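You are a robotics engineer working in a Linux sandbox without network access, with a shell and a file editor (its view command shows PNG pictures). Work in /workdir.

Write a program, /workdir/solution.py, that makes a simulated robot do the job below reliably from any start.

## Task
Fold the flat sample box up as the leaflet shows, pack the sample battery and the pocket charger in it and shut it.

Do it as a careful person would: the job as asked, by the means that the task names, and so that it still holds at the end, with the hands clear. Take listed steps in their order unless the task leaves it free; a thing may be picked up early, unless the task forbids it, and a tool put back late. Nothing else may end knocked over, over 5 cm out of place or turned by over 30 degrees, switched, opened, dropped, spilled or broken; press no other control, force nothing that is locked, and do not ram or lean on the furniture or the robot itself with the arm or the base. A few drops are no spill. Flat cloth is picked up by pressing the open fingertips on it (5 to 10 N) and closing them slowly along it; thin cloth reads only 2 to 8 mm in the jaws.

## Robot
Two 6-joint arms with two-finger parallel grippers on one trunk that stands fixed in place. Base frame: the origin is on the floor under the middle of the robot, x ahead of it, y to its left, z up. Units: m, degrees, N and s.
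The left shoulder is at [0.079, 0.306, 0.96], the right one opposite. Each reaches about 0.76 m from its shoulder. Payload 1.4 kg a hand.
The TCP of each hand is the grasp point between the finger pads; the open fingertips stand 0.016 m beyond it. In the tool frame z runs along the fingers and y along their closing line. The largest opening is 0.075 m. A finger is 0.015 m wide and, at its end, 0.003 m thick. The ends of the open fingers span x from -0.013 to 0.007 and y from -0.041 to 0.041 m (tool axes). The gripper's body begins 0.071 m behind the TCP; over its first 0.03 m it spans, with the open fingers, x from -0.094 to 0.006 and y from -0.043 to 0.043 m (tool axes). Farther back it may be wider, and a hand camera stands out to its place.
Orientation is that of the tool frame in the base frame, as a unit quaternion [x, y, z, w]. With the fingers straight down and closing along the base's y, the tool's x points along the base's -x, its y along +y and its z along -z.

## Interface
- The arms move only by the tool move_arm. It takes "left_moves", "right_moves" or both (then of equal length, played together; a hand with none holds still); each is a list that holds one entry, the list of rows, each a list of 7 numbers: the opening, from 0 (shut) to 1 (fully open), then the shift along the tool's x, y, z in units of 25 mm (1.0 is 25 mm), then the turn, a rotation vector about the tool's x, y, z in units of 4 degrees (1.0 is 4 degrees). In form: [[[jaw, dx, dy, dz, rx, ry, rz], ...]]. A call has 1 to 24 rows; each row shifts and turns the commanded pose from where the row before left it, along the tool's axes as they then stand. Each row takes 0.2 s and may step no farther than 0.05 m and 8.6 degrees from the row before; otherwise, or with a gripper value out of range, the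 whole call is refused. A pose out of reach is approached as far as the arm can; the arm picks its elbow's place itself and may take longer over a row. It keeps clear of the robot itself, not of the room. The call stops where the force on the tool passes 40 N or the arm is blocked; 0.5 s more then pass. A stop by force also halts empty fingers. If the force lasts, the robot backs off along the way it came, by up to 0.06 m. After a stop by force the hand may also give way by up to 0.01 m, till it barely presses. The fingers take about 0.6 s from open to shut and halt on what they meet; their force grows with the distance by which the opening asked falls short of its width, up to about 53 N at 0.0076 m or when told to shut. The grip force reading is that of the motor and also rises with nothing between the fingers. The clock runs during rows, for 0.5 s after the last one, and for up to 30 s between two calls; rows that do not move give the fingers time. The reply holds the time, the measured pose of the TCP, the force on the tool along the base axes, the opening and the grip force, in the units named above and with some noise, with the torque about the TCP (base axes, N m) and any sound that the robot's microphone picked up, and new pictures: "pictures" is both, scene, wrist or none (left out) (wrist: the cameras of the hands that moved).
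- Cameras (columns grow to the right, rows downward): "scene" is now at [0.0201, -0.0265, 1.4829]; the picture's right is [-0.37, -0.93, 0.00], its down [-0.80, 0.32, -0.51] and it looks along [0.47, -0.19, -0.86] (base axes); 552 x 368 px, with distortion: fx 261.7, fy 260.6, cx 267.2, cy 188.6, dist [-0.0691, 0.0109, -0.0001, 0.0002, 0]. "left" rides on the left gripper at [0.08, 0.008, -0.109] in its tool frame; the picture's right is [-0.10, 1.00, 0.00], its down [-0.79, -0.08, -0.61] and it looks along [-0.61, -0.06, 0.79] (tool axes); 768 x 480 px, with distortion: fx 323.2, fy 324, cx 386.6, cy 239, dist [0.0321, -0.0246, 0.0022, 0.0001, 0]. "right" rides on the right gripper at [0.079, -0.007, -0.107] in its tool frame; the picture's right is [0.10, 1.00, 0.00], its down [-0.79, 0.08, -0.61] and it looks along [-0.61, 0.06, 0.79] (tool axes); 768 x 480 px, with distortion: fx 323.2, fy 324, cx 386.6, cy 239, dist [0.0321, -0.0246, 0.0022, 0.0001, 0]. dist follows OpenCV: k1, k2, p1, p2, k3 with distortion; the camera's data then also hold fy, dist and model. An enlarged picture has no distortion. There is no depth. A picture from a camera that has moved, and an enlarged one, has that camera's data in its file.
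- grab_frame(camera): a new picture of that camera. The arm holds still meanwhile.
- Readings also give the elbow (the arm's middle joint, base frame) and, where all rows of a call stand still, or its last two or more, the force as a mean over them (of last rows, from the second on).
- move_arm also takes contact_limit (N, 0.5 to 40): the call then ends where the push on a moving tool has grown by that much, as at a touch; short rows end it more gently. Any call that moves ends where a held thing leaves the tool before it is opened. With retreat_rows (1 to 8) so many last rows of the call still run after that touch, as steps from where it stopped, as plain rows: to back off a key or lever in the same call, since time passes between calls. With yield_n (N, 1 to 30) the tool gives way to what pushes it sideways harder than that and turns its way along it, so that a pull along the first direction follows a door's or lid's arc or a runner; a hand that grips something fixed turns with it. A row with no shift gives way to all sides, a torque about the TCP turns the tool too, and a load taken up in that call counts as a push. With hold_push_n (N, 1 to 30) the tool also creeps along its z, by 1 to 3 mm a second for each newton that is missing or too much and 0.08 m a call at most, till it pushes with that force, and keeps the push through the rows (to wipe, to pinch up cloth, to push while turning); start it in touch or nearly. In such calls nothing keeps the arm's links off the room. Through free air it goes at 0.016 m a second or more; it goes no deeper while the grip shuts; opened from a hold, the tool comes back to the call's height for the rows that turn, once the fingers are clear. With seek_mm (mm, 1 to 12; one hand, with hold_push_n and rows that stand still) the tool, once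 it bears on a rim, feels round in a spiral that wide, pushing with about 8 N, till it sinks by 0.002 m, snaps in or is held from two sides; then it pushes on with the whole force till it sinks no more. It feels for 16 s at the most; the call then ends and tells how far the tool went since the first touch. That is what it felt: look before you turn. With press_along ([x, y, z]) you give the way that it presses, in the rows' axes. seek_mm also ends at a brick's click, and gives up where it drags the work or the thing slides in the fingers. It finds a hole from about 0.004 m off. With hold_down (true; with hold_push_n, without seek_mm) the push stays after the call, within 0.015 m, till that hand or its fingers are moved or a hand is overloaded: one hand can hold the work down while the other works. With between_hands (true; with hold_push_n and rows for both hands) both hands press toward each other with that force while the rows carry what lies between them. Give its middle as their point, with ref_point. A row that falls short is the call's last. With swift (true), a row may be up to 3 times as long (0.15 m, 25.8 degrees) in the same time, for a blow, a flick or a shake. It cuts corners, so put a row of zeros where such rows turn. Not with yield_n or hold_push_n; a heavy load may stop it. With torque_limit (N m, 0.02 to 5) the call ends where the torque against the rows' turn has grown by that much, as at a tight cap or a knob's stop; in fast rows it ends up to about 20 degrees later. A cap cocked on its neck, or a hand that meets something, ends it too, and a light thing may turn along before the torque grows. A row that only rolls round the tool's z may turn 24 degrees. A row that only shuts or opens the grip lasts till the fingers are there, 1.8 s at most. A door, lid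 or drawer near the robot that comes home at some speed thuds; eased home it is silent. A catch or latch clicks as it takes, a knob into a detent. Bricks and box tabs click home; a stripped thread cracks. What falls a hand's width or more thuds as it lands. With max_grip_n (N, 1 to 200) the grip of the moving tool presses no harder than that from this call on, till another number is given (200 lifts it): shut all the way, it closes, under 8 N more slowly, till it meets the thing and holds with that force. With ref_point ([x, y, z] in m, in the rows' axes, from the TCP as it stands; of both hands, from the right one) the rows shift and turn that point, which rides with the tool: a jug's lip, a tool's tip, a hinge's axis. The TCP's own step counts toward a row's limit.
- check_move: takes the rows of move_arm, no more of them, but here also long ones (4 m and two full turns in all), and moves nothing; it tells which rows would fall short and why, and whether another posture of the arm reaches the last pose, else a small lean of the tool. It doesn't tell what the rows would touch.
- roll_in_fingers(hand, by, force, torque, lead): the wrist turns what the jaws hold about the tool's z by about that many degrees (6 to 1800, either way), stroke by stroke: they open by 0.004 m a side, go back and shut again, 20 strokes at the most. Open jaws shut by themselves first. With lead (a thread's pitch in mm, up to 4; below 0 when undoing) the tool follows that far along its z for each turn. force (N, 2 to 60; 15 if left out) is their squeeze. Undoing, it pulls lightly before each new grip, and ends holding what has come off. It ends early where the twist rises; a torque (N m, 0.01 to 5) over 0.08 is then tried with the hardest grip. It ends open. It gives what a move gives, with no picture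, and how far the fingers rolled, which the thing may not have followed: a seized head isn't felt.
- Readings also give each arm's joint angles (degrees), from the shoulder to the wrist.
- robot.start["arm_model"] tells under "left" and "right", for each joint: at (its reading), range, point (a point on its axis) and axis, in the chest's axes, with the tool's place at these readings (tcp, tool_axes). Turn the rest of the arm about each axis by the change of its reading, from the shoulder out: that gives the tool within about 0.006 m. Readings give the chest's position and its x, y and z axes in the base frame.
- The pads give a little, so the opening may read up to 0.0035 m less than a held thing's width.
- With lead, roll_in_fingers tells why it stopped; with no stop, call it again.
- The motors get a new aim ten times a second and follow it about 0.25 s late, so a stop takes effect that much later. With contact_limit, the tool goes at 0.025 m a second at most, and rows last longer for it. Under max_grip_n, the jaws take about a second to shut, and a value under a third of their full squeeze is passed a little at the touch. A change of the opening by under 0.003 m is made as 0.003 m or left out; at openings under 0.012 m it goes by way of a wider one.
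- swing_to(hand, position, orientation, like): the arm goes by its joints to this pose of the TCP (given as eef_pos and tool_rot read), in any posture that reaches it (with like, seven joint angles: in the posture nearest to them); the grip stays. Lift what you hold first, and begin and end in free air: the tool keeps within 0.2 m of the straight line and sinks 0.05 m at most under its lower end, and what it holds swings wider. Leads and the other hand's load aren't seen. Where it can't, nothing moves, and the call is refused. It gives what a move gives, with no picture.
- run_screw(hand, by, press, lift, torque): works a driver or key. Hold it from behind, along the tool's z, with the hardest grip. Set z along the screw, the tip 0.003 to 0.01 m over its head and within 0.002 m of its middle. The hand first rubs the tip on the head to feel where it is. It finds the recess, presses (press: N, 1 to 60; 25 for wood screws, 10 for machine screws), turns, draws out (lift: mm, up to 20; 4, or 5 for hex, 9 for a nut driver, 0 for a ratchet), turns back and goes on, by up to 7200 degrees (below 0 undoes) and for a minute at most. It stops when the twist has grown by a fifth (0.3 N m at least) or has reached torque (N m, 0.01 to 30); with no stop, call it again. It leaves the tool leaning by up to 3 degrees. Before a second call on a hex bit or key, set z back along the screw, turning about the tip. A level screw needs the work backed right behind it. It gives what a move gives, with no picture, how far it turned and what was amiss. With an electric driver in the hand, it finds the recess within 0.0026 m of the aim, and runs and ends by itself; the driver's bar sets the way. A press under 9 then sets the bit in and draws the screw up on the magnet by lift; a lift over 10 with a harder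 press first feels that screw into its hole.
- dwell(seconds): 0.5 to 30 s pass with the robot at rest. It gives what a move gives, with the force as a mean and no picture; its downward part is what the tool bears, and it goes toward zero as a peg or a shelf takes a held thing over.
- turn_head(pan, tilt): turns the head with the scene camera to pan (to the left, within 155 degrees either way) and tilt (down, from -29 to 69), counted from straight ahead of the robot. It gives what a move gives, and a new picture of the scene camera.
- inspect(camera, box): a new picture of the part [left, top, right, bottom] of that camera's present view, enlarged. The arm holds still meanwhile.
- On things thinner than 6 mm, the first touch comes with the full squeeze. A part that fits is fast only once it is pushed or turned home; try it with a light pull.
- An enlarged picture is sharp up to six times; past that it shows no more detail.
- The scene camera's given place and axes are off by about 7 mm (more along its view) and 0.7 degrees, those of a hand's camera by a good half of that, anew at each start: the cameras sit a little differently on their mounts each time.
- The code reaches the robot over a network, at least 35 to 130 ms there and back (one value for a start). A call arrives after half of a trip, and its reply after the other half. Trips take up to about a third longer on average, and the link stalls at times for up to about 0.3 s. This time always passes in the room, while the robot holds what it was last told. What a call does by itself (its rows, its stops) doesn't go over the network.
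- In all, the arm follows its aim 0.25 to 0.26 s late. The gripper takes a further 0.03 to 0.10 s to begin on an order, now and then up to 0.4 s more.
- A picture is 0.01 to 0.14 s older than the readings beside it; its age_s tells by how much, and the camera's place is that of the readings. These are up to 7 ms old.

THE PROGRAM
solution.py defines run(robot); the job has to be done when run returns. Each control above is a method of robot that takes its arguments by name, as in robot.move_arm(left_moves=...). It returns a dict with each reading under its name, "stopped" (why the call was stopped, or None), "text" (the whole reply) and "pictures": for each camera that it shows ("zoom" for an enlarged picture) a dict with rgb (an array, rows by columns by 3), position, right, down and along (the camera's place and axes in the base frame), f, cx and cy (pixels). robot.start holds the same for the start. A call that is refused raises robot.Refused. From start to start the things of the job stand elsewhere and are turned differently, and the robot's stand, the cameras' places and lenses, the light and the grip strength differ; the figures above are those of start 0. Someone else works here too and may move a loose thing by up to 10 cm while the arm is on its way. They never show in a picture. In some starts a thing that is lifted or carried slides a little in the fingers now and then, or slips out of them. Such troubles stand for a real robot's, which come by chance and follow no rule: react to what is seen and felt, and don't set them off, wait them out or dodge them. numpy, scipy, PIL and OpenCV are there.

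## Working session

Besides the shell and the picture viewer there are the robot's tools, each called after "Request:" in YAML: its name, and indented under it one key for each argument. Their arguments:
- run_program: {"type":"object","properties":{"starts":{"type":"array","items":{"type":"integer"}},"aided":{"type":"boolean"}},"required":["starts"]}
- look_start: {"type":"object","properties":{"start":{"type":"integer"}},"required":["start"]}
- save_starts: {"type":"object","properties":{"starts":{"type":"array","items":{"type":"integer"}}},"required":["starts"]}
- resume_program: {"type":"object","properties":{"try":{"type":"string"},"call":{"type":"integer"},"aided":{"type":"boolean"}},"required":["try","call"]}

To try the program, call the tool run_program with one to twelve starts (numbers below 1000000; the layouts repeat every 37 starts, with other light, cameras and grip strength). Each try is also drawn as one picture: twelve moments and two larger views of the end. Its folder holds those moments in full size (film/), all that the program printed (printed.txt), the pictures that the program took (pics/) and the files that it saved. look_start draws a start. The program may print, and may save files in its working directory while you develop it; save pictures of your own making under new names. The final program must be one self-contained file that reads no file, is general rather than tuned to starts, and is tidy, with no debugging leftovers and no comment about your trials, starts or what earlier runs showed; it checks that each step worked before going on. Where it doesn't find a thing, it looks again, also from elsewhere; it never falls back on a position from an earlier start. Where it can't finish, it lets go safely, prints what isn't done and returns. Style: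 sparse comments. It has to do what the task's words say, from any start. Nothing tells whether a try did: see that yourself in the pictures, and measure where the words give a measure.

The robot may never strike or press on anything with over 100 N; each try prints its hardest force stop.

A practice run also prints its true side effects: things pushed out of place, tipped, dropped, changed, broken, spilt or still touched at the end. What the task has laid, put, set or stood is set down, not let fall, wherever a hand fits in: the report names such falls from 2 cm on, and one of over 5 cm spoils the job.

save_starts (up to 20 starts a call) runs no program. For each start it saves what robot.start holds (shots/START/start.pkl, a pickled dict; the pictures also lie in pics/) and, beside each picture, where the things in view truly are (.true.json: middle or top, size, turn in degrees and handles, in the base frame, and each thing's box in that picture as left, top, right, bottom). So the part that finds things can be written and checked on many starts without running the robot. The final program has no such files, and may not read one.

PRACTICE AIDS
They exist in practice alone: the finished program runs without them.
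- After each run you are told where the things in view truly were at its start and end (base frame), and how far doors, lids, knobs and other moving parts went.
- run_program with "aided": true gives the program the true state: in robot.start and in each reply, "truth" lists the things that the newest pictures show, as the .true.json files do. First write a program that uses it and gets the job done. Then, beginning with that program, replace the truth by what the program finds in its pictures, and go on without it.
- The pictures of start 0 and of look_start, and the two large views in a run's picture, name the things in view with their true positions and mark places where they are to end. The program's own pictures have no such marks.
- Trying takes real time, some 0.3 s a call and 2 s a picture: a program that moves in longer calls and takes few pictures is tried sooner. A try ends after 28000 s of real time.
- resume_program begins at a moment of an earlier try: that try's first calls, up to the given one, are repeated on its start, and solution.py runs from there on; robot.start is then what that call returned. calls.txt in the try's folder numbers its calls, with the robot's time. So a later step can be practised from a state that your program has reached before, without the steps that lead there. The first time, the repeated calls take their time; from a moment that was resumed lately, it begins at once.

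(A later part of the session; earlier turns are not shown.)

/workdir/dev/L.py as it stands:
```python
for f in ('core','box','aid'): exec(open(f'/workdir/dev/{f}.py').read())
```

```bash
cd /workdir && cat dev/box.py dev/aid.py
```

```text
HINGE={'front':('base',(0,-.0665),-Y),'top':('front',(0,-.1247),-Y),'inner':('top',(0,-.1316),-Y),
       'back':('base',(0,.0665),Y),'lid':('back',(0,.1244),Y),'flap':('lid',(0,.2475),Y)}
SHAPE={'base':[(.0865,-.0665),(.0865,.0665)],'front':[(.088,-.1247),(.088,-.0665)],'top':[(.0865,-.1316),(.0865,-.1247)],
       'inner':[(.0812,-.1892),(.0837,-.1316)],'back':[(.0863,.0665),(.0863,.1244)],'lid':[(.0824,.1244),(.0824,.2475)],
       'flap':[(.0768,.2475),(.0654,.2978)]}
SHAPE={k:np.array(v+[(-x,y) for x,y in v[::-1]]) for k,v in SHAPE.items()}
for k,sx in (('+',1),('-',-1)):
    HINGE.update({'side'+k:('base',(.0865*sx,0),X*sx),'fear'+k:('side'+k,(.116*sx,-.0633),-Y),'bear'+k:('side'+k,(.116*sx,.0633),Y),'wing'+k:('lid',(.082*sx,.186),X*sx)})
    ear=np.array([(.090,.0633),(.1428,.0633),(.1428,.104),(.133,.124),(.090,.124)])
    for n,p in (('side',[(.0865,-.0633),(.1445,-.0633),(.1445,.0633),(.0865,.0633)]),('bear',ear),('fear',(ear*[1,-1])[::-1]),
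                ('wing',[(.0824,.132),(.0915,.1335),(.103,.142),(.1155,.158),(.131,.185),(.131,.222),(.0824,.241)])):
        SHAPE[n+k]=(np.array(p)*[sx,1])[::sx]
class Box:
    def __init__(s,O,B,**ang): s.O=np.array(O,float); s.B=B; s.ang={k:0. for k in HINGE}; s.ang.update(ang)
    def bent(s,ang): return Box(s.O,s.B,**{**s.ang,**ang})
    def frame(s,n):
        if n=='base': return s.B,s.O+s.B[:,2]*0.0015
        parent,p,d=HINGE[n]; R,t=s.frame(parent); p=vec(*p,0); S=R@rot(cross(d,Z),s.ang[n])
        return S,t+R@p-S@p
    def at(s,n,x,y,z=0):
        R,t=s.frame(n); return t+R@vec(x,y,z)
    def clearance(s,Bl,names=None):
        out={}
        for n in names or SHAPE:
            R,t=s.frame(n); p=(Bl[:,:3]-t)@R; a=SHAPE[n]; e=np.roll(a,-1,0)-a; d=p[:,None,:2]-a
            u=np.clip((d*e).sum(2)/(e*e).sum(1),0,1); r=np.linalg.norm(d-u[...,None]*e,axis=2).min(1)
            r[(e[:,0]*d[...,1]-e[:,1]*d[...,0]>0).all(1)]=0
            out[n]=(np.hypot(r,np.maximum(np.abs(p[:,2])-0.0015,0))-Bl[:,3]).min()
        return out
    def cloud(s):
        return np.concatenate([GRID[n]@R.T+t for n in SHAPE for R,t in [s.frame(n)]])
def grid(poly,step=0.016):
    lo,hi=poly.min(0),poly.max(0); n=((hi-lo)/step).astype(int)+2
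    pts=[(x,y,0) for x in np.linspace(lo[0],hi[0],n[0]) for y in np.linspace(lo[1],hi[1],n[1]) if cv2.pointPolygonTest(poly.astype(np.float32),(x,y),True)>-0.003]
    return np.array(pts)
GRID={n:grid(p) for n,p in SHAPE.items()}
HALF=[(0,-.1892),(.032,-.1892),(.034,-.1924),(.062,-.1924),(.064,-.1892),(.0812,-.1892),(.0837,-.1316),(.088,-.1265),(.090,-.124),(.133,-.124),(.1428,-.104),(.1428,-.0643),(.1445,-.0643),(.1445,.0643),(.1428,.0643),(.1428,.104),(.133,.124),(.090,.124),(.0863,.1256),(.0824,.132),(.0915,.1335),(.103,.142),(.1155,.158),(.131,.185),(.131,.222),(.0824,.241),(.0824,.2487),(.0768,.2487),(.0654,.2978),(0,.2978)]
OUT=np.array(HALF+[(-x,y) for x,y in HALF[-2:0:-1]])
def samples(poly,step=0.004,trim=0.003):
    P=[];N=[]
    for a,b in zip(poly,np.roll(poly,-1,0)):
        L=np.linalg.norm(b-a)
        if L<0.009: continue
        t=(b-a)/L
        for u in np.linspace(trim,L-trim,max(2,int(L/step))): P.append(a+t*u);N.append([t[1],-t[0]])
    return np.array(P),np.array(N)
P2,N2=samples(OUT)
P3=np.c_[P2,0*P2[:,0]+0.003];N3=np.c_[N2,0*N2[:,0]]
def moved(pic,x):
    R=Rot.from_rotvec(x[3:]).as_matrix(); q=dict(pic)
    q['position']=np.array(pic['position'])+x[:3]
    for k in ('right','down','along'): q[k]=R@pic[k]
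    return q
def fitcam(pic,O,B,draw=None):
    im=pic['rgb'].astype(np.float32); c=cv2.GaussianBlur(im[...,0]-im[...,2],(0,0),0.7); g=im.mean(2)
    W=O+P3@B.T; Nw=N3@B.T; H,Wd=c.shape
    for reach in (45,30,20,12,8,5,4,3,3):
        d=W-pic['position']; z=d@pic['along']
        uv=project(pic,W); n=project(pic,W+0.001*Nw)-uv; t=project(pic,W+0.001*np.cross(Z,Nw))-uv
        t/=np.linalg.norm(t,axis=1)[:,None]; m=np.c_[t[:,1],-t[:,0]]; m*=np.sign((m*n).sum(1))[:,None]
        ok=(z>0.03)&(np.hypot(d@pic['right'],d@pic['down'])<1.5*z)&(uv[:,0]>4)&(uv[:,0]<Wd-5)&(uv[:,1]>4)&(uv[:,1]<H-5)
        s=np.arange(-reach-2,reach+2.01,0.5); Q=uv[ok,None]+m[ok,None]*s[:,None]
        pr=map_coordinates(c,[Q[...,1],Q[...,0]],order=1,mode='nearest'); gr=map_coordinates(g,[Q[...,1],Q[...,0]],order=1,mode='nearest')
        e=pr[:,:-4]-pr[:,4:]; k=np.clip(np.argmax(e*(1-0.3*np.abs(s[2:-2])/reach),1),1,e.shape[1]-2); i=np.arange(len(k))
        a,b,cc=e[i,k-1],e[i,k],e[i,k+1]; off=s[2:-2][k]+0.25*np.clip((a-cc)/np.minimum(a-2*b+cc,-1e-6),-2,2)
        far=map_coordinates(g,(uv[ok]+m[ok]*(off+7)[:,None]).T[::-1],order=1,mode='nearest')
        good=(b>18)&(far>90)
        facing=(Nw[ok]*d[ok]).sum(1)<0
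        J=np.stack([((project(moved(pic,np.eye(6)[j]*1e-4),W[ok])-uv[ok])*m[ok]).sum(1)/1e-4 for j in range(6)],1)
        x=np.zeros(6)
        for _ in range(6):
            r=off-J@x; w=good*np.where(facing,0.3,1)/(1+(r/(reach/4))**2)**2
            A=J.T@(J*w[:,None])+np.diag([1,1,1,.04,.04,.04])*(reach*40)**2
            x=np.linalg.solve(A,J.T@(w*off))
        pic=moved(pic,x)
    inl=good&(np.abs(r)<1.5)
    if draw:
        o=pic['rgb'][...,::-1].copy()
        for p,k in zip(project(pic,W[ok]),inl): cv2.circle(o,(int(round(p[0])),int(round(p[1]))),1,(0,200,0) if k else (0,0,255),-1)
        cv2.imwrite(draw,o)
    A=J.T@(J*w[:,None])
    return pic,inl.sum(),good.sum(),np.std(r[inl]),A

def arr(pic): return {k:(np.array(v) if isinstance(v,(list,tuple)) else v) for k,v in pic.items()}
def axes(pic): return np.c_[pic['right'],pic['down'],pic['along']]
def ray(pic,uv):
    K=np.array([[pic['f'],0,pic['cx']],[0,pic.get('fy',pic['f']),pic['cy']],[0,0,1.]])
    n=cv2.undistortPoints(np.asarray(uv,float).reshape(-1,1,2),K,np.array(pic.get('dist',[0.]*5),float)).reshape(-1,2)
    return np.c_[n,np.ones(len(n))]@axes(pic).T
def apexes(pic,a,S,w):
    out=[]
    g=pic['rgb'].astype(np.float32).max(2)
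    for sy in (-1,1):
        u,v=project(pic,a+S@[0.003,sy*(w/2+0.0015),0.016]).round().astype(int)
        win=cv2.resize(cv2.GaussianBlur(g[v-40:v+50,u-40:u+40],(0,0),0.6),None,fx=4,fy=4,interpolation=cv2.INTER_CUBIC)
        lo,hi=np.percentile(win[-40:],12),np.percentile(win[:120],40)
        if hi<lo+50: return None
        n,lab,st,_=cv2.connectedComponentsWithStats((win<(lo+hi)/2).astype(np.uint8))
        k=np.bincount(lab[-1],minlength=n)[1:].argmax()+1; y,x=np.nonzero(lab==k); top=y<y.min()+14
        if y.min()<10 or not 100<top.sum()<450: return None
        out.append([(x[top].mean()+0.5)/4-0.5+u-40,(y[top].mean()+0.5)/4-0.5+v-40])
    return np.array(out)
def tipseen(r,h):
    pic=arr(r['pictures'][h]); a=np.array(r[h+'_eef_pos']);S=Rot.from_quat(r[h+'_tool_rot']).as_matrix(); w=r[h+'_grip_width']
    uv=apexes(pic,a,S,w)
    if uv is None: return None
    d=ray(pic,uv)@S; c=np.array([0.08,0.008 if h=='left' else -0.008,-0.109])
    t=np.linalg.lstsq(np.c_[-d[0],d[1]],[0,w+0.003,0],rcond=None)[0]
    t=t.mean()*0+1/np.linalg.norm(d,axis=1)*np.linalg.norm([0.003-c[0],0,0.016-c[2]])/np.linalg.norm((d/np.linalg.norm(d,axis=1)[:,None])[:,[0,2]],axis=1)
    P=d*t[:,None]; s=(w+0.003)/(P[1,1]-P[0,1])
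    return c+s*P.mean(0),(P[1]-P[0])*s

def boxpose(r):
    for t in r['truth']:
        if t['name']=='flat sample box':
            O=np.array(t['centre']);O[2]=0.74; return O,rot(Z,t['yaw'])
def tell(r,tag=''):
    out=[]
    for t in r.get('truth',[]):
        n=t['name'].replace('flat sample box','').strip()
        if n=='': out.insert(0,f"box {t['centre']} yaw {t['yaw']} tilt {t.get('tilt')}")
        elif 'now' in t and abs(t['now'])>0.4: out.append(f"{n}={t['now']}")
    print('  T',tag,'; '.join(out))
def measure(g,h,O,B):
    a=g.arm[h]; pic=arr(g.last['pictures'][h]); p,R=a.real(); D=R@a.R.T
    guess=dict(pic); guess['position']=p-R@(TIP+a.eye)+D@(pic['position']-a.p)
    for k in ('right','down','along'): guess[k]=D@pic[k]
    q,n,good,sd,A=fitcam(guess,O,B); E=axes(q)@axes(guess).T
    tip=q['position']+E@(p-guess['position']); M=np.eye(6); M[:3,3:]=-np.cross(tip-q['position'],np.eye(3)).T
    return tip,E@R,M@np.linalg.inv(A+1e-3*np.eye(6))@M.T*0.16,n,good
def park(g,h): return P([0.33,0.31*g.arm[h].side,0.97],tool(-70*g.arm[h].side,10),0)
def calibrate(g,O,B):
    for h in HANDS:
        a=g.arm[h]; sg=a.side; shots=[]
        for d,az,tilt in (((-0.05,0.14,0.07),-30,0),((-0.08,0.04,0.06),-75,30),((0.06,0.03,0.07),-60,15)):
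            g.go(**{h:g.swing(h,P(vec(O[0]+d[0],O[1]+0.04+sg*d[1],TABLE+d[2]),tool(sg*az,tilt),1))},pictures='wrist',step=0.045)
            t=tipseen(g.last,h)
            if t is not None: shots.append(t[0]-vec(.0059,-.0004,.0144)); a.eye=np.median(shots,0)
            tip,R,C,n,good=measure(g,h,O,B); e=a.learn(tip,R,C)
            print('cal',h,n,good,(e[:3]*1e3).round(1),np.degrees(e[3:]).round(1),(a.eye*1e3).round(1))
        g.go(**{h:g.swing(h,park(g,h))},step=0.045)
def begin(robot):
    g=Rig(robot); g.go(left=park(g,'left'),right=park(g,'right'),max_grip_n=15)
    O,B=boxpose(robot.turn_head(pan=0,tilt=60)); calibrate(g,O,B)
    for h in HANDS: print('CAL',repr(h),':',(g.arm[h].err.round(5).tolist(),g.arm[h].eye.round(5).tolist()))
    return g,O,B
def state(g,h,O,B,tag='',at=(0,0,0)):
    a=g.arm[h]; p,R=a.real(); print(tag,h[0],'tip mm',((p+R@np.array(at)-O)@B*1e3).round(1),'F',(a.felt(at)@B).round(1),'w',a.width)
def snap(g,tag='',zoom=None):
    if zoom is None: r=g.robot.grab_frame(camera='scene')
    else: r=g.robot.inspect(camera='scene',box=zoom)
    tell(r,tag); return r
def check(g,L,Rr,tag=''):
    out=[];Bs=[]
    for h,w in zip(HANDS,(L,Rr)):
        a=g.arm[h]; q,e=a.solve(w.tip,w.R); b=balls(a,q,(w.jaw or 0)*0.075); Bs.append(b)
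        out.append(f"{h[0]} e{e*1e3:.0f} q{np.degrees(q).round().astype(int)} trunk {trunk_gap(b)*1e3:.0f} tab {table_gap(b)*1e3:.0f}")
    print(tag,*out,'gap %.0f'%(gap(*Bs)*1e3))
class Fake:
    def __init__(s,k=17):
        import pickle; s.start=pickle.load(open(f'/workdir/shots/{k}/start.pkl','rb'))
CAL={11:{'left' : ([0.01869, 0.0062, -0.00123, 0.00591, 0.0675, 0.041, 0.0027, 0.00044, 0.00134], [0.00257, 0.00194, 0.00338]),'right' : ([-0.00386, 0.02506, -0.0131, 0.0785, 0.00256, 0.04954, 0.01434, -0.00312, 0.00259], [-0.00108, -0.00271, 0.00658])}}
LOG=[]
def logged(g):
    import pickle; take=g.take
    def t(r):
        take(r); LOG.append((r['t'],{h:{k:getattr(a,k) for k in ('cmd','aim','jaw','err','eye','cov')} for h,a in g.arm.items()},getattr(g,'box',None) and vars(g.box)))
        pickle.dump(LOG,open('rig.pkl','wb')); return r
    g.take=t; return g
def resume(robot,run):
    import pickle,glob
    g=logged(Rig(robot)); t,st,b=[x for x in pickle.load(open(glob.glob(f'/workdir/runs/{run:03d}_*/rig.pkl')[0],'rb')) if x[0]<=robot.start['t']+0.3][-1]
    for h in HANDS: vars(g.arm[h]).update(st[h])
    return g,see(g,b and Box(b['O'],b['B'],**b['ang']),'resumed')
def drag(g,h,p,R,d,press=8):
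    a=g.arm[h]; F=vec(0,0,-press)
    g.go(**{h:[P(p+Z*0.015,R,0),P(p,R),P(p,R,force=F),P(p,R,force=F)]},step=0.02)
    p=a.real()[0]; u=unit(d); f=0.45*press
    g.go(**{h:[P(p,R,force=F+u*f),P(p+d,R,force=F+u*f),P(p+d,R,force=F+u*f)]},step=0.008)
    print('dragged',a.real()[0]-p,a.felt())
    p=a.real()[0]; g.go(**{h:[P(p,R,force=F),P(p,R),P(p+Z*0.03,R)]})
def quick(robot,k):
    g=logged(Rig(robot))
    for h in HANDS: g.arm[h].err,g.arm[h].eye=map(np.array,CAL[k][h])
    g.travel(left=park(g,'left'),right=park(g,'right'))
    return (g,*boxpose(robot.turn_head(pan=0,tilt=60)))
CAL[5]={'left' : ([0.01616, 0.00193, 0.00139, 0.05837, 0.05271, -0.05082, 0.01667, -0.00101, -0.00146], [-0.00067, 0.00159, 0.0007]),'right' : ([0.00549, 0.00595, 0.0016, 0.0173, -0.00784, 0.0251, 0.00736, -0.00255, 0.00187], [0.00093, 0.00045, 0.00018])}
def brief(g,h,O,B,tag='',at=(0,0,0)):
    a=g.arm[h]; p,R=a.real(); r=g.robot.grab_frame(camera='scene')
    s=' '.join(f"{t['name'][16:]}={t['now']}" for t in r['truth'] if abs(t.get('now',0))>1.5)
    b=[f"{t['centre']} {t['yaw']} {t['tilt']}" for t in r['truth'] if t['name']=='flat sample box']
    print(tag,((p+R@np.array(at)-O)@B*1e3).round(1),'F',(a.felt(at)@B).round(1),*b,s); return r
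NAMES={'front wall':'front','wall top':'top','inner wall':'inner','back wall':'back','lid':'lid','lid flap':'flap'}
for k,n in (('-','left'),('+','right')): NAMES.update({n+' side':'side'+k,n+' front ear':'fear'+k,n+' back ear':'bear'+k,n+' lid wing':'wing'+k})
def see(g,box=None,tag=None,cams=('scene',)):
    truth=sum((g.robot.grab_frame(camera=c)['truth'] for c in cams),[]); box=box.bent({}) if box else Box(vec(0,0,0),np.eye(3)); tilt='?'; seen=set()
    for t in truth:
        n=t['name'][16:]
        if t['name']=='flat sample box': box.O=vec(*t['centre'][:2],TABLE); box.B=rot(Z,t['yaw']); tilt=t['tilt']
        elif n in NAMES: box.ang[NAMES[n]]=t['now']; seen.add(NAMES[n])
    if tag is not None: print(tag,'|',box.O[:2].round(3),round(np.degrees(logm(box.B)[2])),tilt,' '.join(f'{k}{v:.0f}' for k,v in box.ang.items() if abs(v)>1.5 and k in seen))
    g.things=box.cloud(); g.box=box
    return box
def where(g,h,box,at):
    a=g.arm[h]; p,R=a.real(); return f"{((p+R@at-box.O)@box.B*1e3).round().astype(int)} F{(a.felt(at)@box.B).round(1)}"
```

```bash
cd /workdir && cat dev/steps.py; cat dev/e16.py; cat dev/e18.py
```

```text
def fold_side(g,box,sx,goal=119):
    O,B=box.O,box.B; u=B[:,0]*sx; h0=O+B@vec(0.0865*sx,-0.025,0.0015); a=g.arm['right']
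    spot,T=((-0.058,-0.004),tool(0,28,90)) if sx>0 else ((0.002,0.032),tool(-115,27,-82))
    def hold(f,press=15,up=0): return P(O+B@vec(*spot,0.003+up),B@T,0,u*f-Z*press)
    def pad(point,corner,rock,yaw,F,ramp=6,jaw=1):
        R=rot(cross(u,Z),-ramp)@B@rot(Z,yaw*sx)@tool(90,rock)
        return P(point,R,jaw,F,vec(0.0075*corner,0.0375*jaw*np.sign(u@R[:,1]),0))
    def rim(th,r=0.058):
        s,c=sc(th); return h0+(u*c+Z*s)*r-(Z*c-u*s)*0.0015
    def push(th,M):
        s,c=sc(th); p=(rim(th)-min(9,5+th/12)*1e-3*(Z+0.15*u) if th<80 else rim(th,0.049))-0.013*B[:,1]
        F=-7*u+Z*np.clip((M/0.058-7*s)/c,-2,3.5) if th<50 else -u*M/0.058/s if th<80 else (Z*c-u*s)*M/0.049
        return pad(p,1,min(35,22+th/4),-6,F,min(12,4+th/5),1 if th<70 else 0.4)
    out=rim(0)+u*0.008
    g.travel(left=hold(0,0,0.03),right=pad(out+Z*0.03,-1,10,9,0*u))
    w=pad(out,-1,-2,9,-3*Z)
    g.go(left=[hold(0,0,0.01),hold(0,0),hold(0),hold(0)],right=[pad(out+Z*0.012,-1,2,9,0*u),pad(out,-1,-2,9,0*u),w,w],step=0.025)
    w=pad(rim(0),-1,-2,9,-7*u-Z)
    g.go(left=[hold(2),hold(4)],right=[pad(rim(0),-1,-2,9,-3*u-2*Z),w,w],step=0.02); see(g,box,where(g,'right',box,w.at))
    F=3*Z-7*u; w=push(25,0.3)
    g.go(right=[pad(rim(5),-1,0,9,F),pad(rim(10),-1,25,9,F),pad(rim(12),-1,25,-9,F),w],step=0.01,turn=5)
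    for th in (42,58,74,88,100,110,goal,goal):
        see(g,box,where(g,'right',box,w.at))
        p,R=a.real(); M=cross(p+R@w.at-h0,a.felt(w.at))@cross(u,Z); print('   M',round(M,2),'->',th)
        w=push(th,np.clip(M,0.15,0.45)); g.go(right=w,step=0.01,turn=5)
    see(g,box,where(g,'right',box,w.at))
    free=lambda th,up=0:pad(rim(th,0.049)-0.013*B[:,1]+Z*up,1,35,-6,0*u,12,0.4)
    g.go(left=[hold(2),hold(0),hold(0)],right=[free(goal-15),free(82)],step=0.015); box=see(g,box,'released')
    g.go(left=[hold(0,0),hold(0,0,0.09)],right=[free(82,0.06)])
    g.travel(right=park(g,'right'),left=park(g,'left'))
    return see(g,box,'done')
def fold_ear(g,box,end,sx,goal=158):
    k='+' if sx>0 else '-'; name=('fear' if end<0 else 'bear')+k; h,o=HANDS[::end]
    spot,T=((-0.016,0.049),(74,42,-21)) if sx>0 else ((0.012,0.05),(92,41,58))
    def hold(press=10,up=0): return P(box.at('base',spot[0],-end*spot[1],0.0015+up),box.B@tool(T[0]*end,T[1],T[2]*end),0,-Z*press)
    def grip(ph,jaw=0.005,up=0,side=87,turn=None):
        b=box.bent({name:ph,'side'+k:side}); F=box.bent({name:ph if turn is None else turn,'side'+k:86}).frame(name)[0]
        z=-F[:,0]*sx; x=F[:,1]*end*sx
        return P(b.at(name,0.1235*sx,end*0.108)-z*up,np.c_[x,cross(z,x),z],jaw)
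    now=box.ang['side'+k]
    g.travel(**{o:hold(0,0.03),h:grip(0,0.5,0.04,now,12)})
    g.go(**{o:[hold(0,0.01),hold(0),hold(4),hold()],h:grip(0,0.5,0,now,12)},step=0.02)
    g.go(**{h:[grip(10,0.25,0,(now+87)/2)]*2+[grip(10)]*3}); 
    for ph in ((25,40),(55,70,85,100),(115,130),(145,goal)):
        g.go(**{h:[grip(p) for p in ph]},step=0.015)
    g.robot.dwell(seconds=10); see(g,box,'held')
    g.go(**{h:[grip(goal,0.1)]+[grip(p,j) for p,j in ((135,0.1),(120,0.2),(105,0.2),(92,0.3))]+[grip(90,0.4,side=83)]*2+[grip(90,0.4,0.05,side=83)]},step=0.02)
    g.go(**{o:[hold(0),hold(0,0.03)]})
    return see(g,box,'done')
def lift_front(g,box):
    O,B=box.O,box.B; u=-B[:,1]; a=g.arm['right']
    def hold(f,press=12,up=0): return P(box.at('base',0,0.025,0.0015+up),B@tool(-90,46,-65),0,u*f-Z*press)
    def pad(point,corner,rock,yaw,F,ramp=6,jaw=1):
        R=rot(cross(u,Z),-ramp)@B@rot(Z,yaw)@tool(0,rock)
        return P(point,R,jaw,F,vec(0.0075*corner,0.0375*jaw*np.sign(u@R[:,1]),0))
    def rim(th,r=0.1892):
        e=min(11,th/2); return box.bent(dict(front=th,top=e,inner=e)).at('inner',0.015,-r,-0.0015)
    def push(th):
        s,c=sc(th+15); return pad(rim(th)-min(14,5+th/5)*1e-3*(Z+0.15*u)-0.013*B[:,0],1,30,-6,(-2.5*u+Z*c),min(12,4+th/5),1 if th<45 else 0.5)
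    out=rim(0)+u*0.008
    g.travel(left=hold(0,0,0.03),right=pad(out+Z*0.03,-1,10,9,0*u))
    w=pad(out,-1,-2,9,-3*Z)
    g.go(left=[hold(0,0,0.01),hold(0,0),hold(0,4),hold(0)],right=[pad(out+Z*0.012,-1,2,9,0*u),pad(out,-1,-2,9,0*u),w,w],step=0.02)
    w=pad(rim(0),-1,-2,9,-4.5*u-Z)
    g.go(left=[hold(2),hold(3)],right=[pad(rim(0),-1,-2,9,-3*u-2*Z),w,w],step=0.02); see(g,box,where(g,'right',box,w.at))
    F=1.5*Z-4.5*u; w=push(15)
    g.go(right=[pad(rim(2),-1,0,9,F),pad(rim(4),-1,25,9,F),pad(rim(5),-1,25,-9,F),w],step=0.01,turn=5)
    for th in ((25,35),(50,65),(78,84)):
        see(g,box,where(g,'right',box,w.at)); w=push(th[-1]); g.go(right=[push(t) for t in th],step=0.015,turn=5)
    see(g,box,where(g,'right',box,w.at)); g.robot.dwell(seconds=5)
    free=lambda th,up=0:pad(rim(th)-0.012*Z+Z*up,1,30,-6,0*u,12,0.5)
    g.go(left=[hold(1)],right=[free(75),free(60),free(45),free(35)],step=0.015); see(g,box,'released')
    g.go(right=[free(35,0.06)])
    return see(g,box,'done')
def roll_front(g,box):
    O,B=box.O,box.B; u=-B[:,1]; a=g.arm['right']; cams=('scene','left','right')
    def hold(f=0,press=0,jaw=0,up=0,side=91):
        b=box.bent({'side+':side}); return P(b.at('side+',0.0865+0.034,0.03)+Z*up,B@tool(-90,36),jaw,u*f-Z*press)
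    def pose(f,t,i,F=0,az=-70,tilt=22,jaw=1,r=0.042,off=0,pull=0,lean=0):
        b=box.bent(dict(front=f,top=t,inner=i)); S=b.frame('inner')[0]; R=B@tool(az,lean)@rot(X,-tilt)
        return P(b.at('inner',-0.043,-0.1316-r,-0.003-off),R,jaw,S[:,2]*F+u*pull,vec(0.005*az/-70,0.0375*jaw,0))
    def step(way,tag='',**k):
        g.go(right=way,step=0.012,turn=5,**k); see(g,box,tag+where(g,'right',box,way[-1].at),cams)
        if a.felt(way[-1].at)[2]<-16: raise Stop
    w=pose(45,0,0,off=0.01); w.tip=w.tip+u*0.025
    now=box.ang['side+']
    g.travel(left=hold(0,0,0.5,0.04,now),right=w)
    g.go(left=[hold(0,0,0.5,0,now),hold(0,0,0.2,0,86),hold(0,0,0.2),hold(),hold(),hold(),hold(0,4),hold(1,8)],step=0.02)
    step([pose(45,0,0),pose(65,5,5,1),pose(88,10,10,2)])
    step([pose(88,25,15,2.5),pose(88,40,15,3),pose(88,52,18,3.5)])
    step([pose(88,52,18,3.5,tilt=22+10*k,jaw=1-0.33*k) for k in (0.33,0.66,1,1)],'side ')
    step([pose(90,70,20,4,tilt=30,jaw=0.67)])
    step([pose(90,82,22,4.5,tilt=25,jaw=0.64)])
    step([pose(90,82,22,4.5,tilt=20,jaw=0.9),pose(90,82,22,4.5,tilt=-6),pose(90,82,22,4.5,-35,-8,lean=8),pose(90,82,22,4.5,0,0,lean=15)],'swung ')
    step([pose(90,88,40,4,0,0,lean=15)])
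    step([pose(90,90,60,4,0,0,0.9,lean=15)])
    step([pose(90,90,75,4,0,0,0.6,lean=15)])
    w=P(box.at('base',-0.043,-0.063,0.018),B@tool(0,15),0)
    g.go(right=[w]*5,step=0.012,max_grip_n=30); print([l for l in g.last['text'].split('\n') if 'lick' in l or 'sound' in l]); see(g,box,where(g,'right',box,w.at)+f' {a.width}',cams)
    w.jaw=0.6; g.go(right=[w]*3); see(g,box,'open',cams)
    w.tip=w.tip+Z*0.08; g.go(right=w); g.go(left=[hold(),hold(0,0,0.4),hold(0,0,0.4),hold(0,0,0.4,0.05)])
    return see(g,box,'done')
def run(robot):
    g,box=resume(robot,31); box.ang['side+']=65; O,B=box.O,box.B
    try:
      for sx in (1,-1):
        u=B[:,0]*sx; h0=O+B@vec(0.0865*sx,-0.03,0.0015); a=g.arm['right']
        spot,T=((-0.058,-0.004),tool(0,28,90)) if sx>0 else ((0.002,0.032),tool(-115,27,-82))
        def hold(f,press=12,up=0): return P(O+B@vec(*spot,0.003+up),B@T,0,u*f-Z*press)
        def w(th,F=0,up=0):
            s,c=sc(th); t=Z*c-u*s; R=rot(cross(u,Z),-np.interp(th,(90,130),(15,5)))@B@tool(90,35)
            return P(h0+(u*c+Z*s)*0.04-t*0.0015+Z*up,R,0,t*F-(u*c+Z*s)*F*0.2*(th>100),vec(0.0075,-0.003*np.sign(u@R[:,1]),0))
        g.travel(left=hold(0,0,0.03),right=w(45,0,0.04)); g.go(left=[hold(0,0,0.01),hold(0,0),hold(0,4),hold(2)],right=w(45),step=0.02)
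        g.go(right=[w(th,3) for th in (70,90,105)],step=0.015)
        for th,F in ((120,4),(130,5),(140,6),(148,6),(152,6)):
            g.go(right=w(th,F),step=0.01); box=see(g,box,f'{th} '+where(g,'right',box,w(th).at))
        robot.dwell(seconds=12); see(g,box,'held')
        g.go(right=[w(t) for t in range(140,65,-15)]+[w(70)],step=0.015); g.go(right=w(70,0,0.05),left=[hold(0,0),hold(0,0,0.03)])
        box=see(g,box,'side'); g.travel(right=park(g,'right'),left=park(g,'left'))
      box=see(g,box,'sides'); robot.inspect(camera='scene',box=[220,160,355,250])
    except Stop: see(g,box,'stopped')
def run(robot):
    g,box=resume(robot,37); a=g.arm['right']; B=box.B; cams=('scene','left','right')
    def do(tag,way,**k):
        g.go(right=way,step=0.012,turn=4,**k); print([l for l in g.last['text'].split('\n') if 'lick' in l or 'sound' in l],g.last['right_finger_force'],a.width); see(g,box,tag+where(g,'right',box,np.zeros(3)),cams)
    def w(z,jaw=0,rock=0,F=(0,0,0)): return P(box.at('base',-0.043,-0.063,z),rot(B[:,0],rock)@B@tool(0,15),jaw,F)
    try:
        do('full',[w(0.018)]*5,max_grip_n=200)
        for r in (10,-10,0): do(f'rock{r}',[w(0.018,0,r)]*3)
        do('open',[w(0.018,0.35)]*3); do('low',[w(0.008,0.4)]*3+[w(0.008)]*5)
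        do('open',[w(0.008,0.5)]*3)
        robot.inspect(camera='left',box=[200,0,600,250])
    except Stop: see(g,box,'stopped')
```

```bash
cd /workdir && ls runs/038_start5 runs/038_start5/pics runs/038_start5/film; tail -5 runs/038_start5/calls.txt; cat dev/plan.py dev/dry.py; cat dev/o12.py; ls pics | head -80
```

```text
runs/038_start5:
calls.txt
film
film.png
pics
printed.txt
rig.pkl
solution.py

runs/038_start5/film:
00_314s.png
01_331s.png
02_348s.png
03_349s.png
04_351s.png
05_354s.png
06_354s.png
07_356s.png
08_358s.png
09_361s.png
10_363s.png
11_363s.png

runs/038_start5/pics:
274_right.json
274_right.png
275_scene.json
275_scene.png
277_scene.json
277_scene.png
278_left.json
278_left.png
279_right.json
279_right.png
281_scene.json
281_scene.png
282_left.json
282_left.png
283_right.json
283_right.png
285_scene.json
285_scene.png
286_left.json
286_left.png
287_right.json
287_right.png
289_scene.json
289_scene.png
290_left.json
290_left.png
291_right.json
291_right.png
293_scene.json
293_scene.png
294_left.json
294_left.png
295_right.json
295_right.png
297_scene.json
297_scene.png
298_left.json
298_left.png
299_right.json
299_right.png
301_scene.json
301_scene.png
302_left.json
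302_left.png
303_right.json
303_right.png
304_zoom.json
304_zoom.png
259 362.8 s move_arm
260 362.9 s grab_frame
261 363.1 s grab_frame
262 363.2 s grab_frame
263 363.3 s inspect
from L import *
from scipy.optimize import differential_evolution,minimize
g=Rig(Fake(5))
def conf(h,w,seed=None):
    a=g.arm[h]; q,e=a.solve(w.tip,w.R,seed); qc=q+a.jac(q,w.at)[:3].T@w.force/KP; wd=(w.jaw or 0)*0.075
    p0,R0,_,_=a.fk(q); p1,R1,_,_=a.fk(qc); A,C=balls(a,q,wd),balls(a,qc,wd)
    return dict(q=q,e=e,A=A,C=C,off=np.linalg.norm(p1-p0),lim=np.degrees(min((np.minimum(q,qc)-a.lim[:,0]).min(),(a.lim[:,1]-np.maximum(q,qc)).min())),trunk=min(trunk_gap(A),trunk_gap(C)),table=table_gap(A),xmax=(A[:,0]+A[:,3])[A[:,2]-A[:,3]<1.02].max())
def line(c): return f"e{c['e']*1e3:.0f} q{np.degrees(c['q']).round().astype(int).tolist()} lim{c['lim']:.0f} off{c['off']*1e3:.0f} tr{c['trunk']*1e3:.0f} tab{c['table']*1e3:.0f} x{c['xmax']:.2f}"
def pair(l,r): return gap(l['A'],r['A']),gap(l['C'],r['C'])
def show(tag,L=None,R=None):
    l=conf('left',L) if L else None; r=conf('right',R) if R else None
    print(tag,'L '+line(l) if l else '','R '+line(r) if r else '','gap %.0f %.0f'%tuple(np.array(pair(l,r))*1e3) if l and r else '')
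def bad(c): return 50*c['e']+max(0,0.02-c['trunk'])*3+max(0,0.02-c['table'])*3+max(0,8-c['lim'])*0.005+max(0,c['off']-0.07)*2
def clear(box,c,skip=(),tips=False):
    A=c['A']; k=np.ones(len(A),bool); k[-4:]=False
    if not tips: k[[0,1,11,12]]=False
    d=box.clearance(A[k],[n for n in SHAPE if n not in skip]); n=min(d,key=d.get); return round(d[n],4),n
from plan import *
exec(open('/workdir/dev/steps.py').read())
class Rb:
    def dwell(s,**k): pass
    def inspect(s,**k): pass
class Dry(Rig):
    def __init__(s,k=5):
        super().__init__(Fake(k)); s.robot=Rb(); s.last={'text':''}; s.n=0; s.box=None; s.verbose=False
        for h in HANDS: a=s.arm[h]; w=park(s,h); a.aim=a.q=a.qc=a.solve(w.tip,w.R)[0]; a.cmd=a.fk(a.q)[:2]; a.jaw=0; a.p,a.R=a.cmd
    def go(s,left=None,right=None,step=0.04,turn=8,pictures=None,**kw):
        tr={}
        for h,way in zip(HANDS,(left,right)):
            a=s.arm[h]; T=[(a.aim,a.qc,a.jaw)]
            for w in ([] if not way else way if isinstance(way,list) else [way]):
                n=len(s.rows(a,[w],step,turn)); qc=a.ik(*a.cmd,a.aim)[0]; q0,c0,_=T[-1]
                T+=[(q0+(a.aim-q0)*u,c0+(qc-c0)*u,a.jaw) for u in np.arange(1,n+1)/n]; a.qc=qc
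            tr[h]=T; a.q=a.aim; a.p,a.R=a.fk(a.q)[:2]; a.width=a.jaw*0.075
        n=max(map(len,tr.values())); m=dict(gap=1,cgap=1,trunk=1,table=1,lim=999,off=0,xmax=0)
        for i in range(1,n):
            S=[]
            for h in HANDS:
                a=s.arm[h]; q,c,j=tr[h][min(i,len(tr[h])-1)]; A,C=balls(a,q,j*.075),balls(a,c,j*.075); S.append((A,C))
                if len(tr[h])>1:
                    m['trunk']=min(m['trunk'],trunk_gap(A),trunk_gap(C)); m['table']=min(m['table'],table_gap(A)); m['off']=max(m['off'],np.linalg.norm(a.fk(q)[0]-a.fk(c)[0]))
                    m['lim']=min(m['lim'],np.degrees(min((c-a.lim[:,0]).min(),(a.lim[:,1]-c).min()))/1e3); m['xmax']=max(m['xmax'],(A[:,0]+A[:,3])[A[:,2]-A[:,3]<1.02].max(initial=0))
            m['gap']=min(m['gap'],gap(S[0][0],S[1][0])); m['cgap']=min(m['cgap'],gap(S[0][1],S[1][1]))
        s.n+=1; warn=m['gap']<0.012 or m['cgap']<0.012 or m['trunk']<0.015 or m['table']<0.012 or m['lim']<0.003 or m['off']>0.08
        if warn or s.verbose: print('!' if warn else ' ',s.n,''.join(h[0] for h in HANDS if len(tr[h])>1),n-1,' '.join(f'{k}{v*1e3:.0f}' for k,v in m.items()))
def see(g,box=None,tag=None,cams=0): g.things=box.cloud(); return box
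def where(*a): return ''
O=vec(0.386,-0.048,0.74);B=np.eye(3)
from plan import *
O=vec(0.386,-0.055,0.74);B=np.eye(3)
ang={k:90 for k in 'side+ side- fear+ fear- bear+ bear- front top inner'.split()}
def grip(box,sx,ph,lean,flare,turn=None):
    k='wing'+('+' if sx>0 else '-'); b=box.bent({k:ph}); F=box.bent({k:ph if turn is None else turn}).frame(k)[0]
    z=-F[:,1]; d=F[:,0]*sx; x=-d*flare; R=rot(cross(d,z),lean)@np.c_[x,cross(z,x),z]
    return b,P(b.at(k,0.118*sx,0.208),R,0.04)
O=vec(0.386,-0.065,0.74)
for sx,lean,way in ((1,0,((0,56),(90,62),(130,72),(155,78))),(1,8,((0,50),(45,52),(90,62),(130,72),(155,78))),(-1,0,((25,56),(35,56),(90,60),(155,56))),(-1,12,((25,56),(35,56),(90,60),(155,56)))):
  print(sx,lean)
  for ph,A in way:
    box=Box(O,B,**ang,back=A-3,lid=3); b,w=grip(box,sx,ph,lean,1); p=conf('left',w); print('   ',ph,line(p),clear(b,p,('wing+' if sx>0 else 'wing-',),True))
print('flap')
for ph,A in ((0,56),(40,56),(80,45),(110,35),(120,35),(130,30)):
  for rock in (0,15):
    b=Box(O,B,**ang,back=A,flap=ph,**{'wing+':92,'wing-':92}); F=b.frame('flap')[0]; z=-F[:,1]; x=-F[:,0]
    p=conf('left',P(b.at('flap',0,0.275),np.c_[x,cross(z,x),z]@rot(Y,-rock),0.04)); print('   ',ph,A,rock,line(p),clear(b,p,('flap',),True))
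all.png
c00.png
c01.png
c02.png
c03.png
c04.png
c05.png
c06.png
c07.png
c08.png
c09.png
c10.png
c11.png
c12.png
c13.png
c14.png
c15.png
c16.png
c17.png
c18.png
c19.png
c20.png
c21.png
c22.png
c23.png
c24.png
c25.png
c26.png
c27.png
c63.png
c64.png
c65.png
c66.png
c67.png
c68.png
c69.png
c70.png
c71.png
c72.png
c73.png
c74.png
c75.png
c76.png
c77.png
c78.png
c79.png
c80.png
c81.png
c82.png
c83.png
c84.png
c85.png
c86.png
c87.png
c88.png
leaf.png
rect.png
s.png
```

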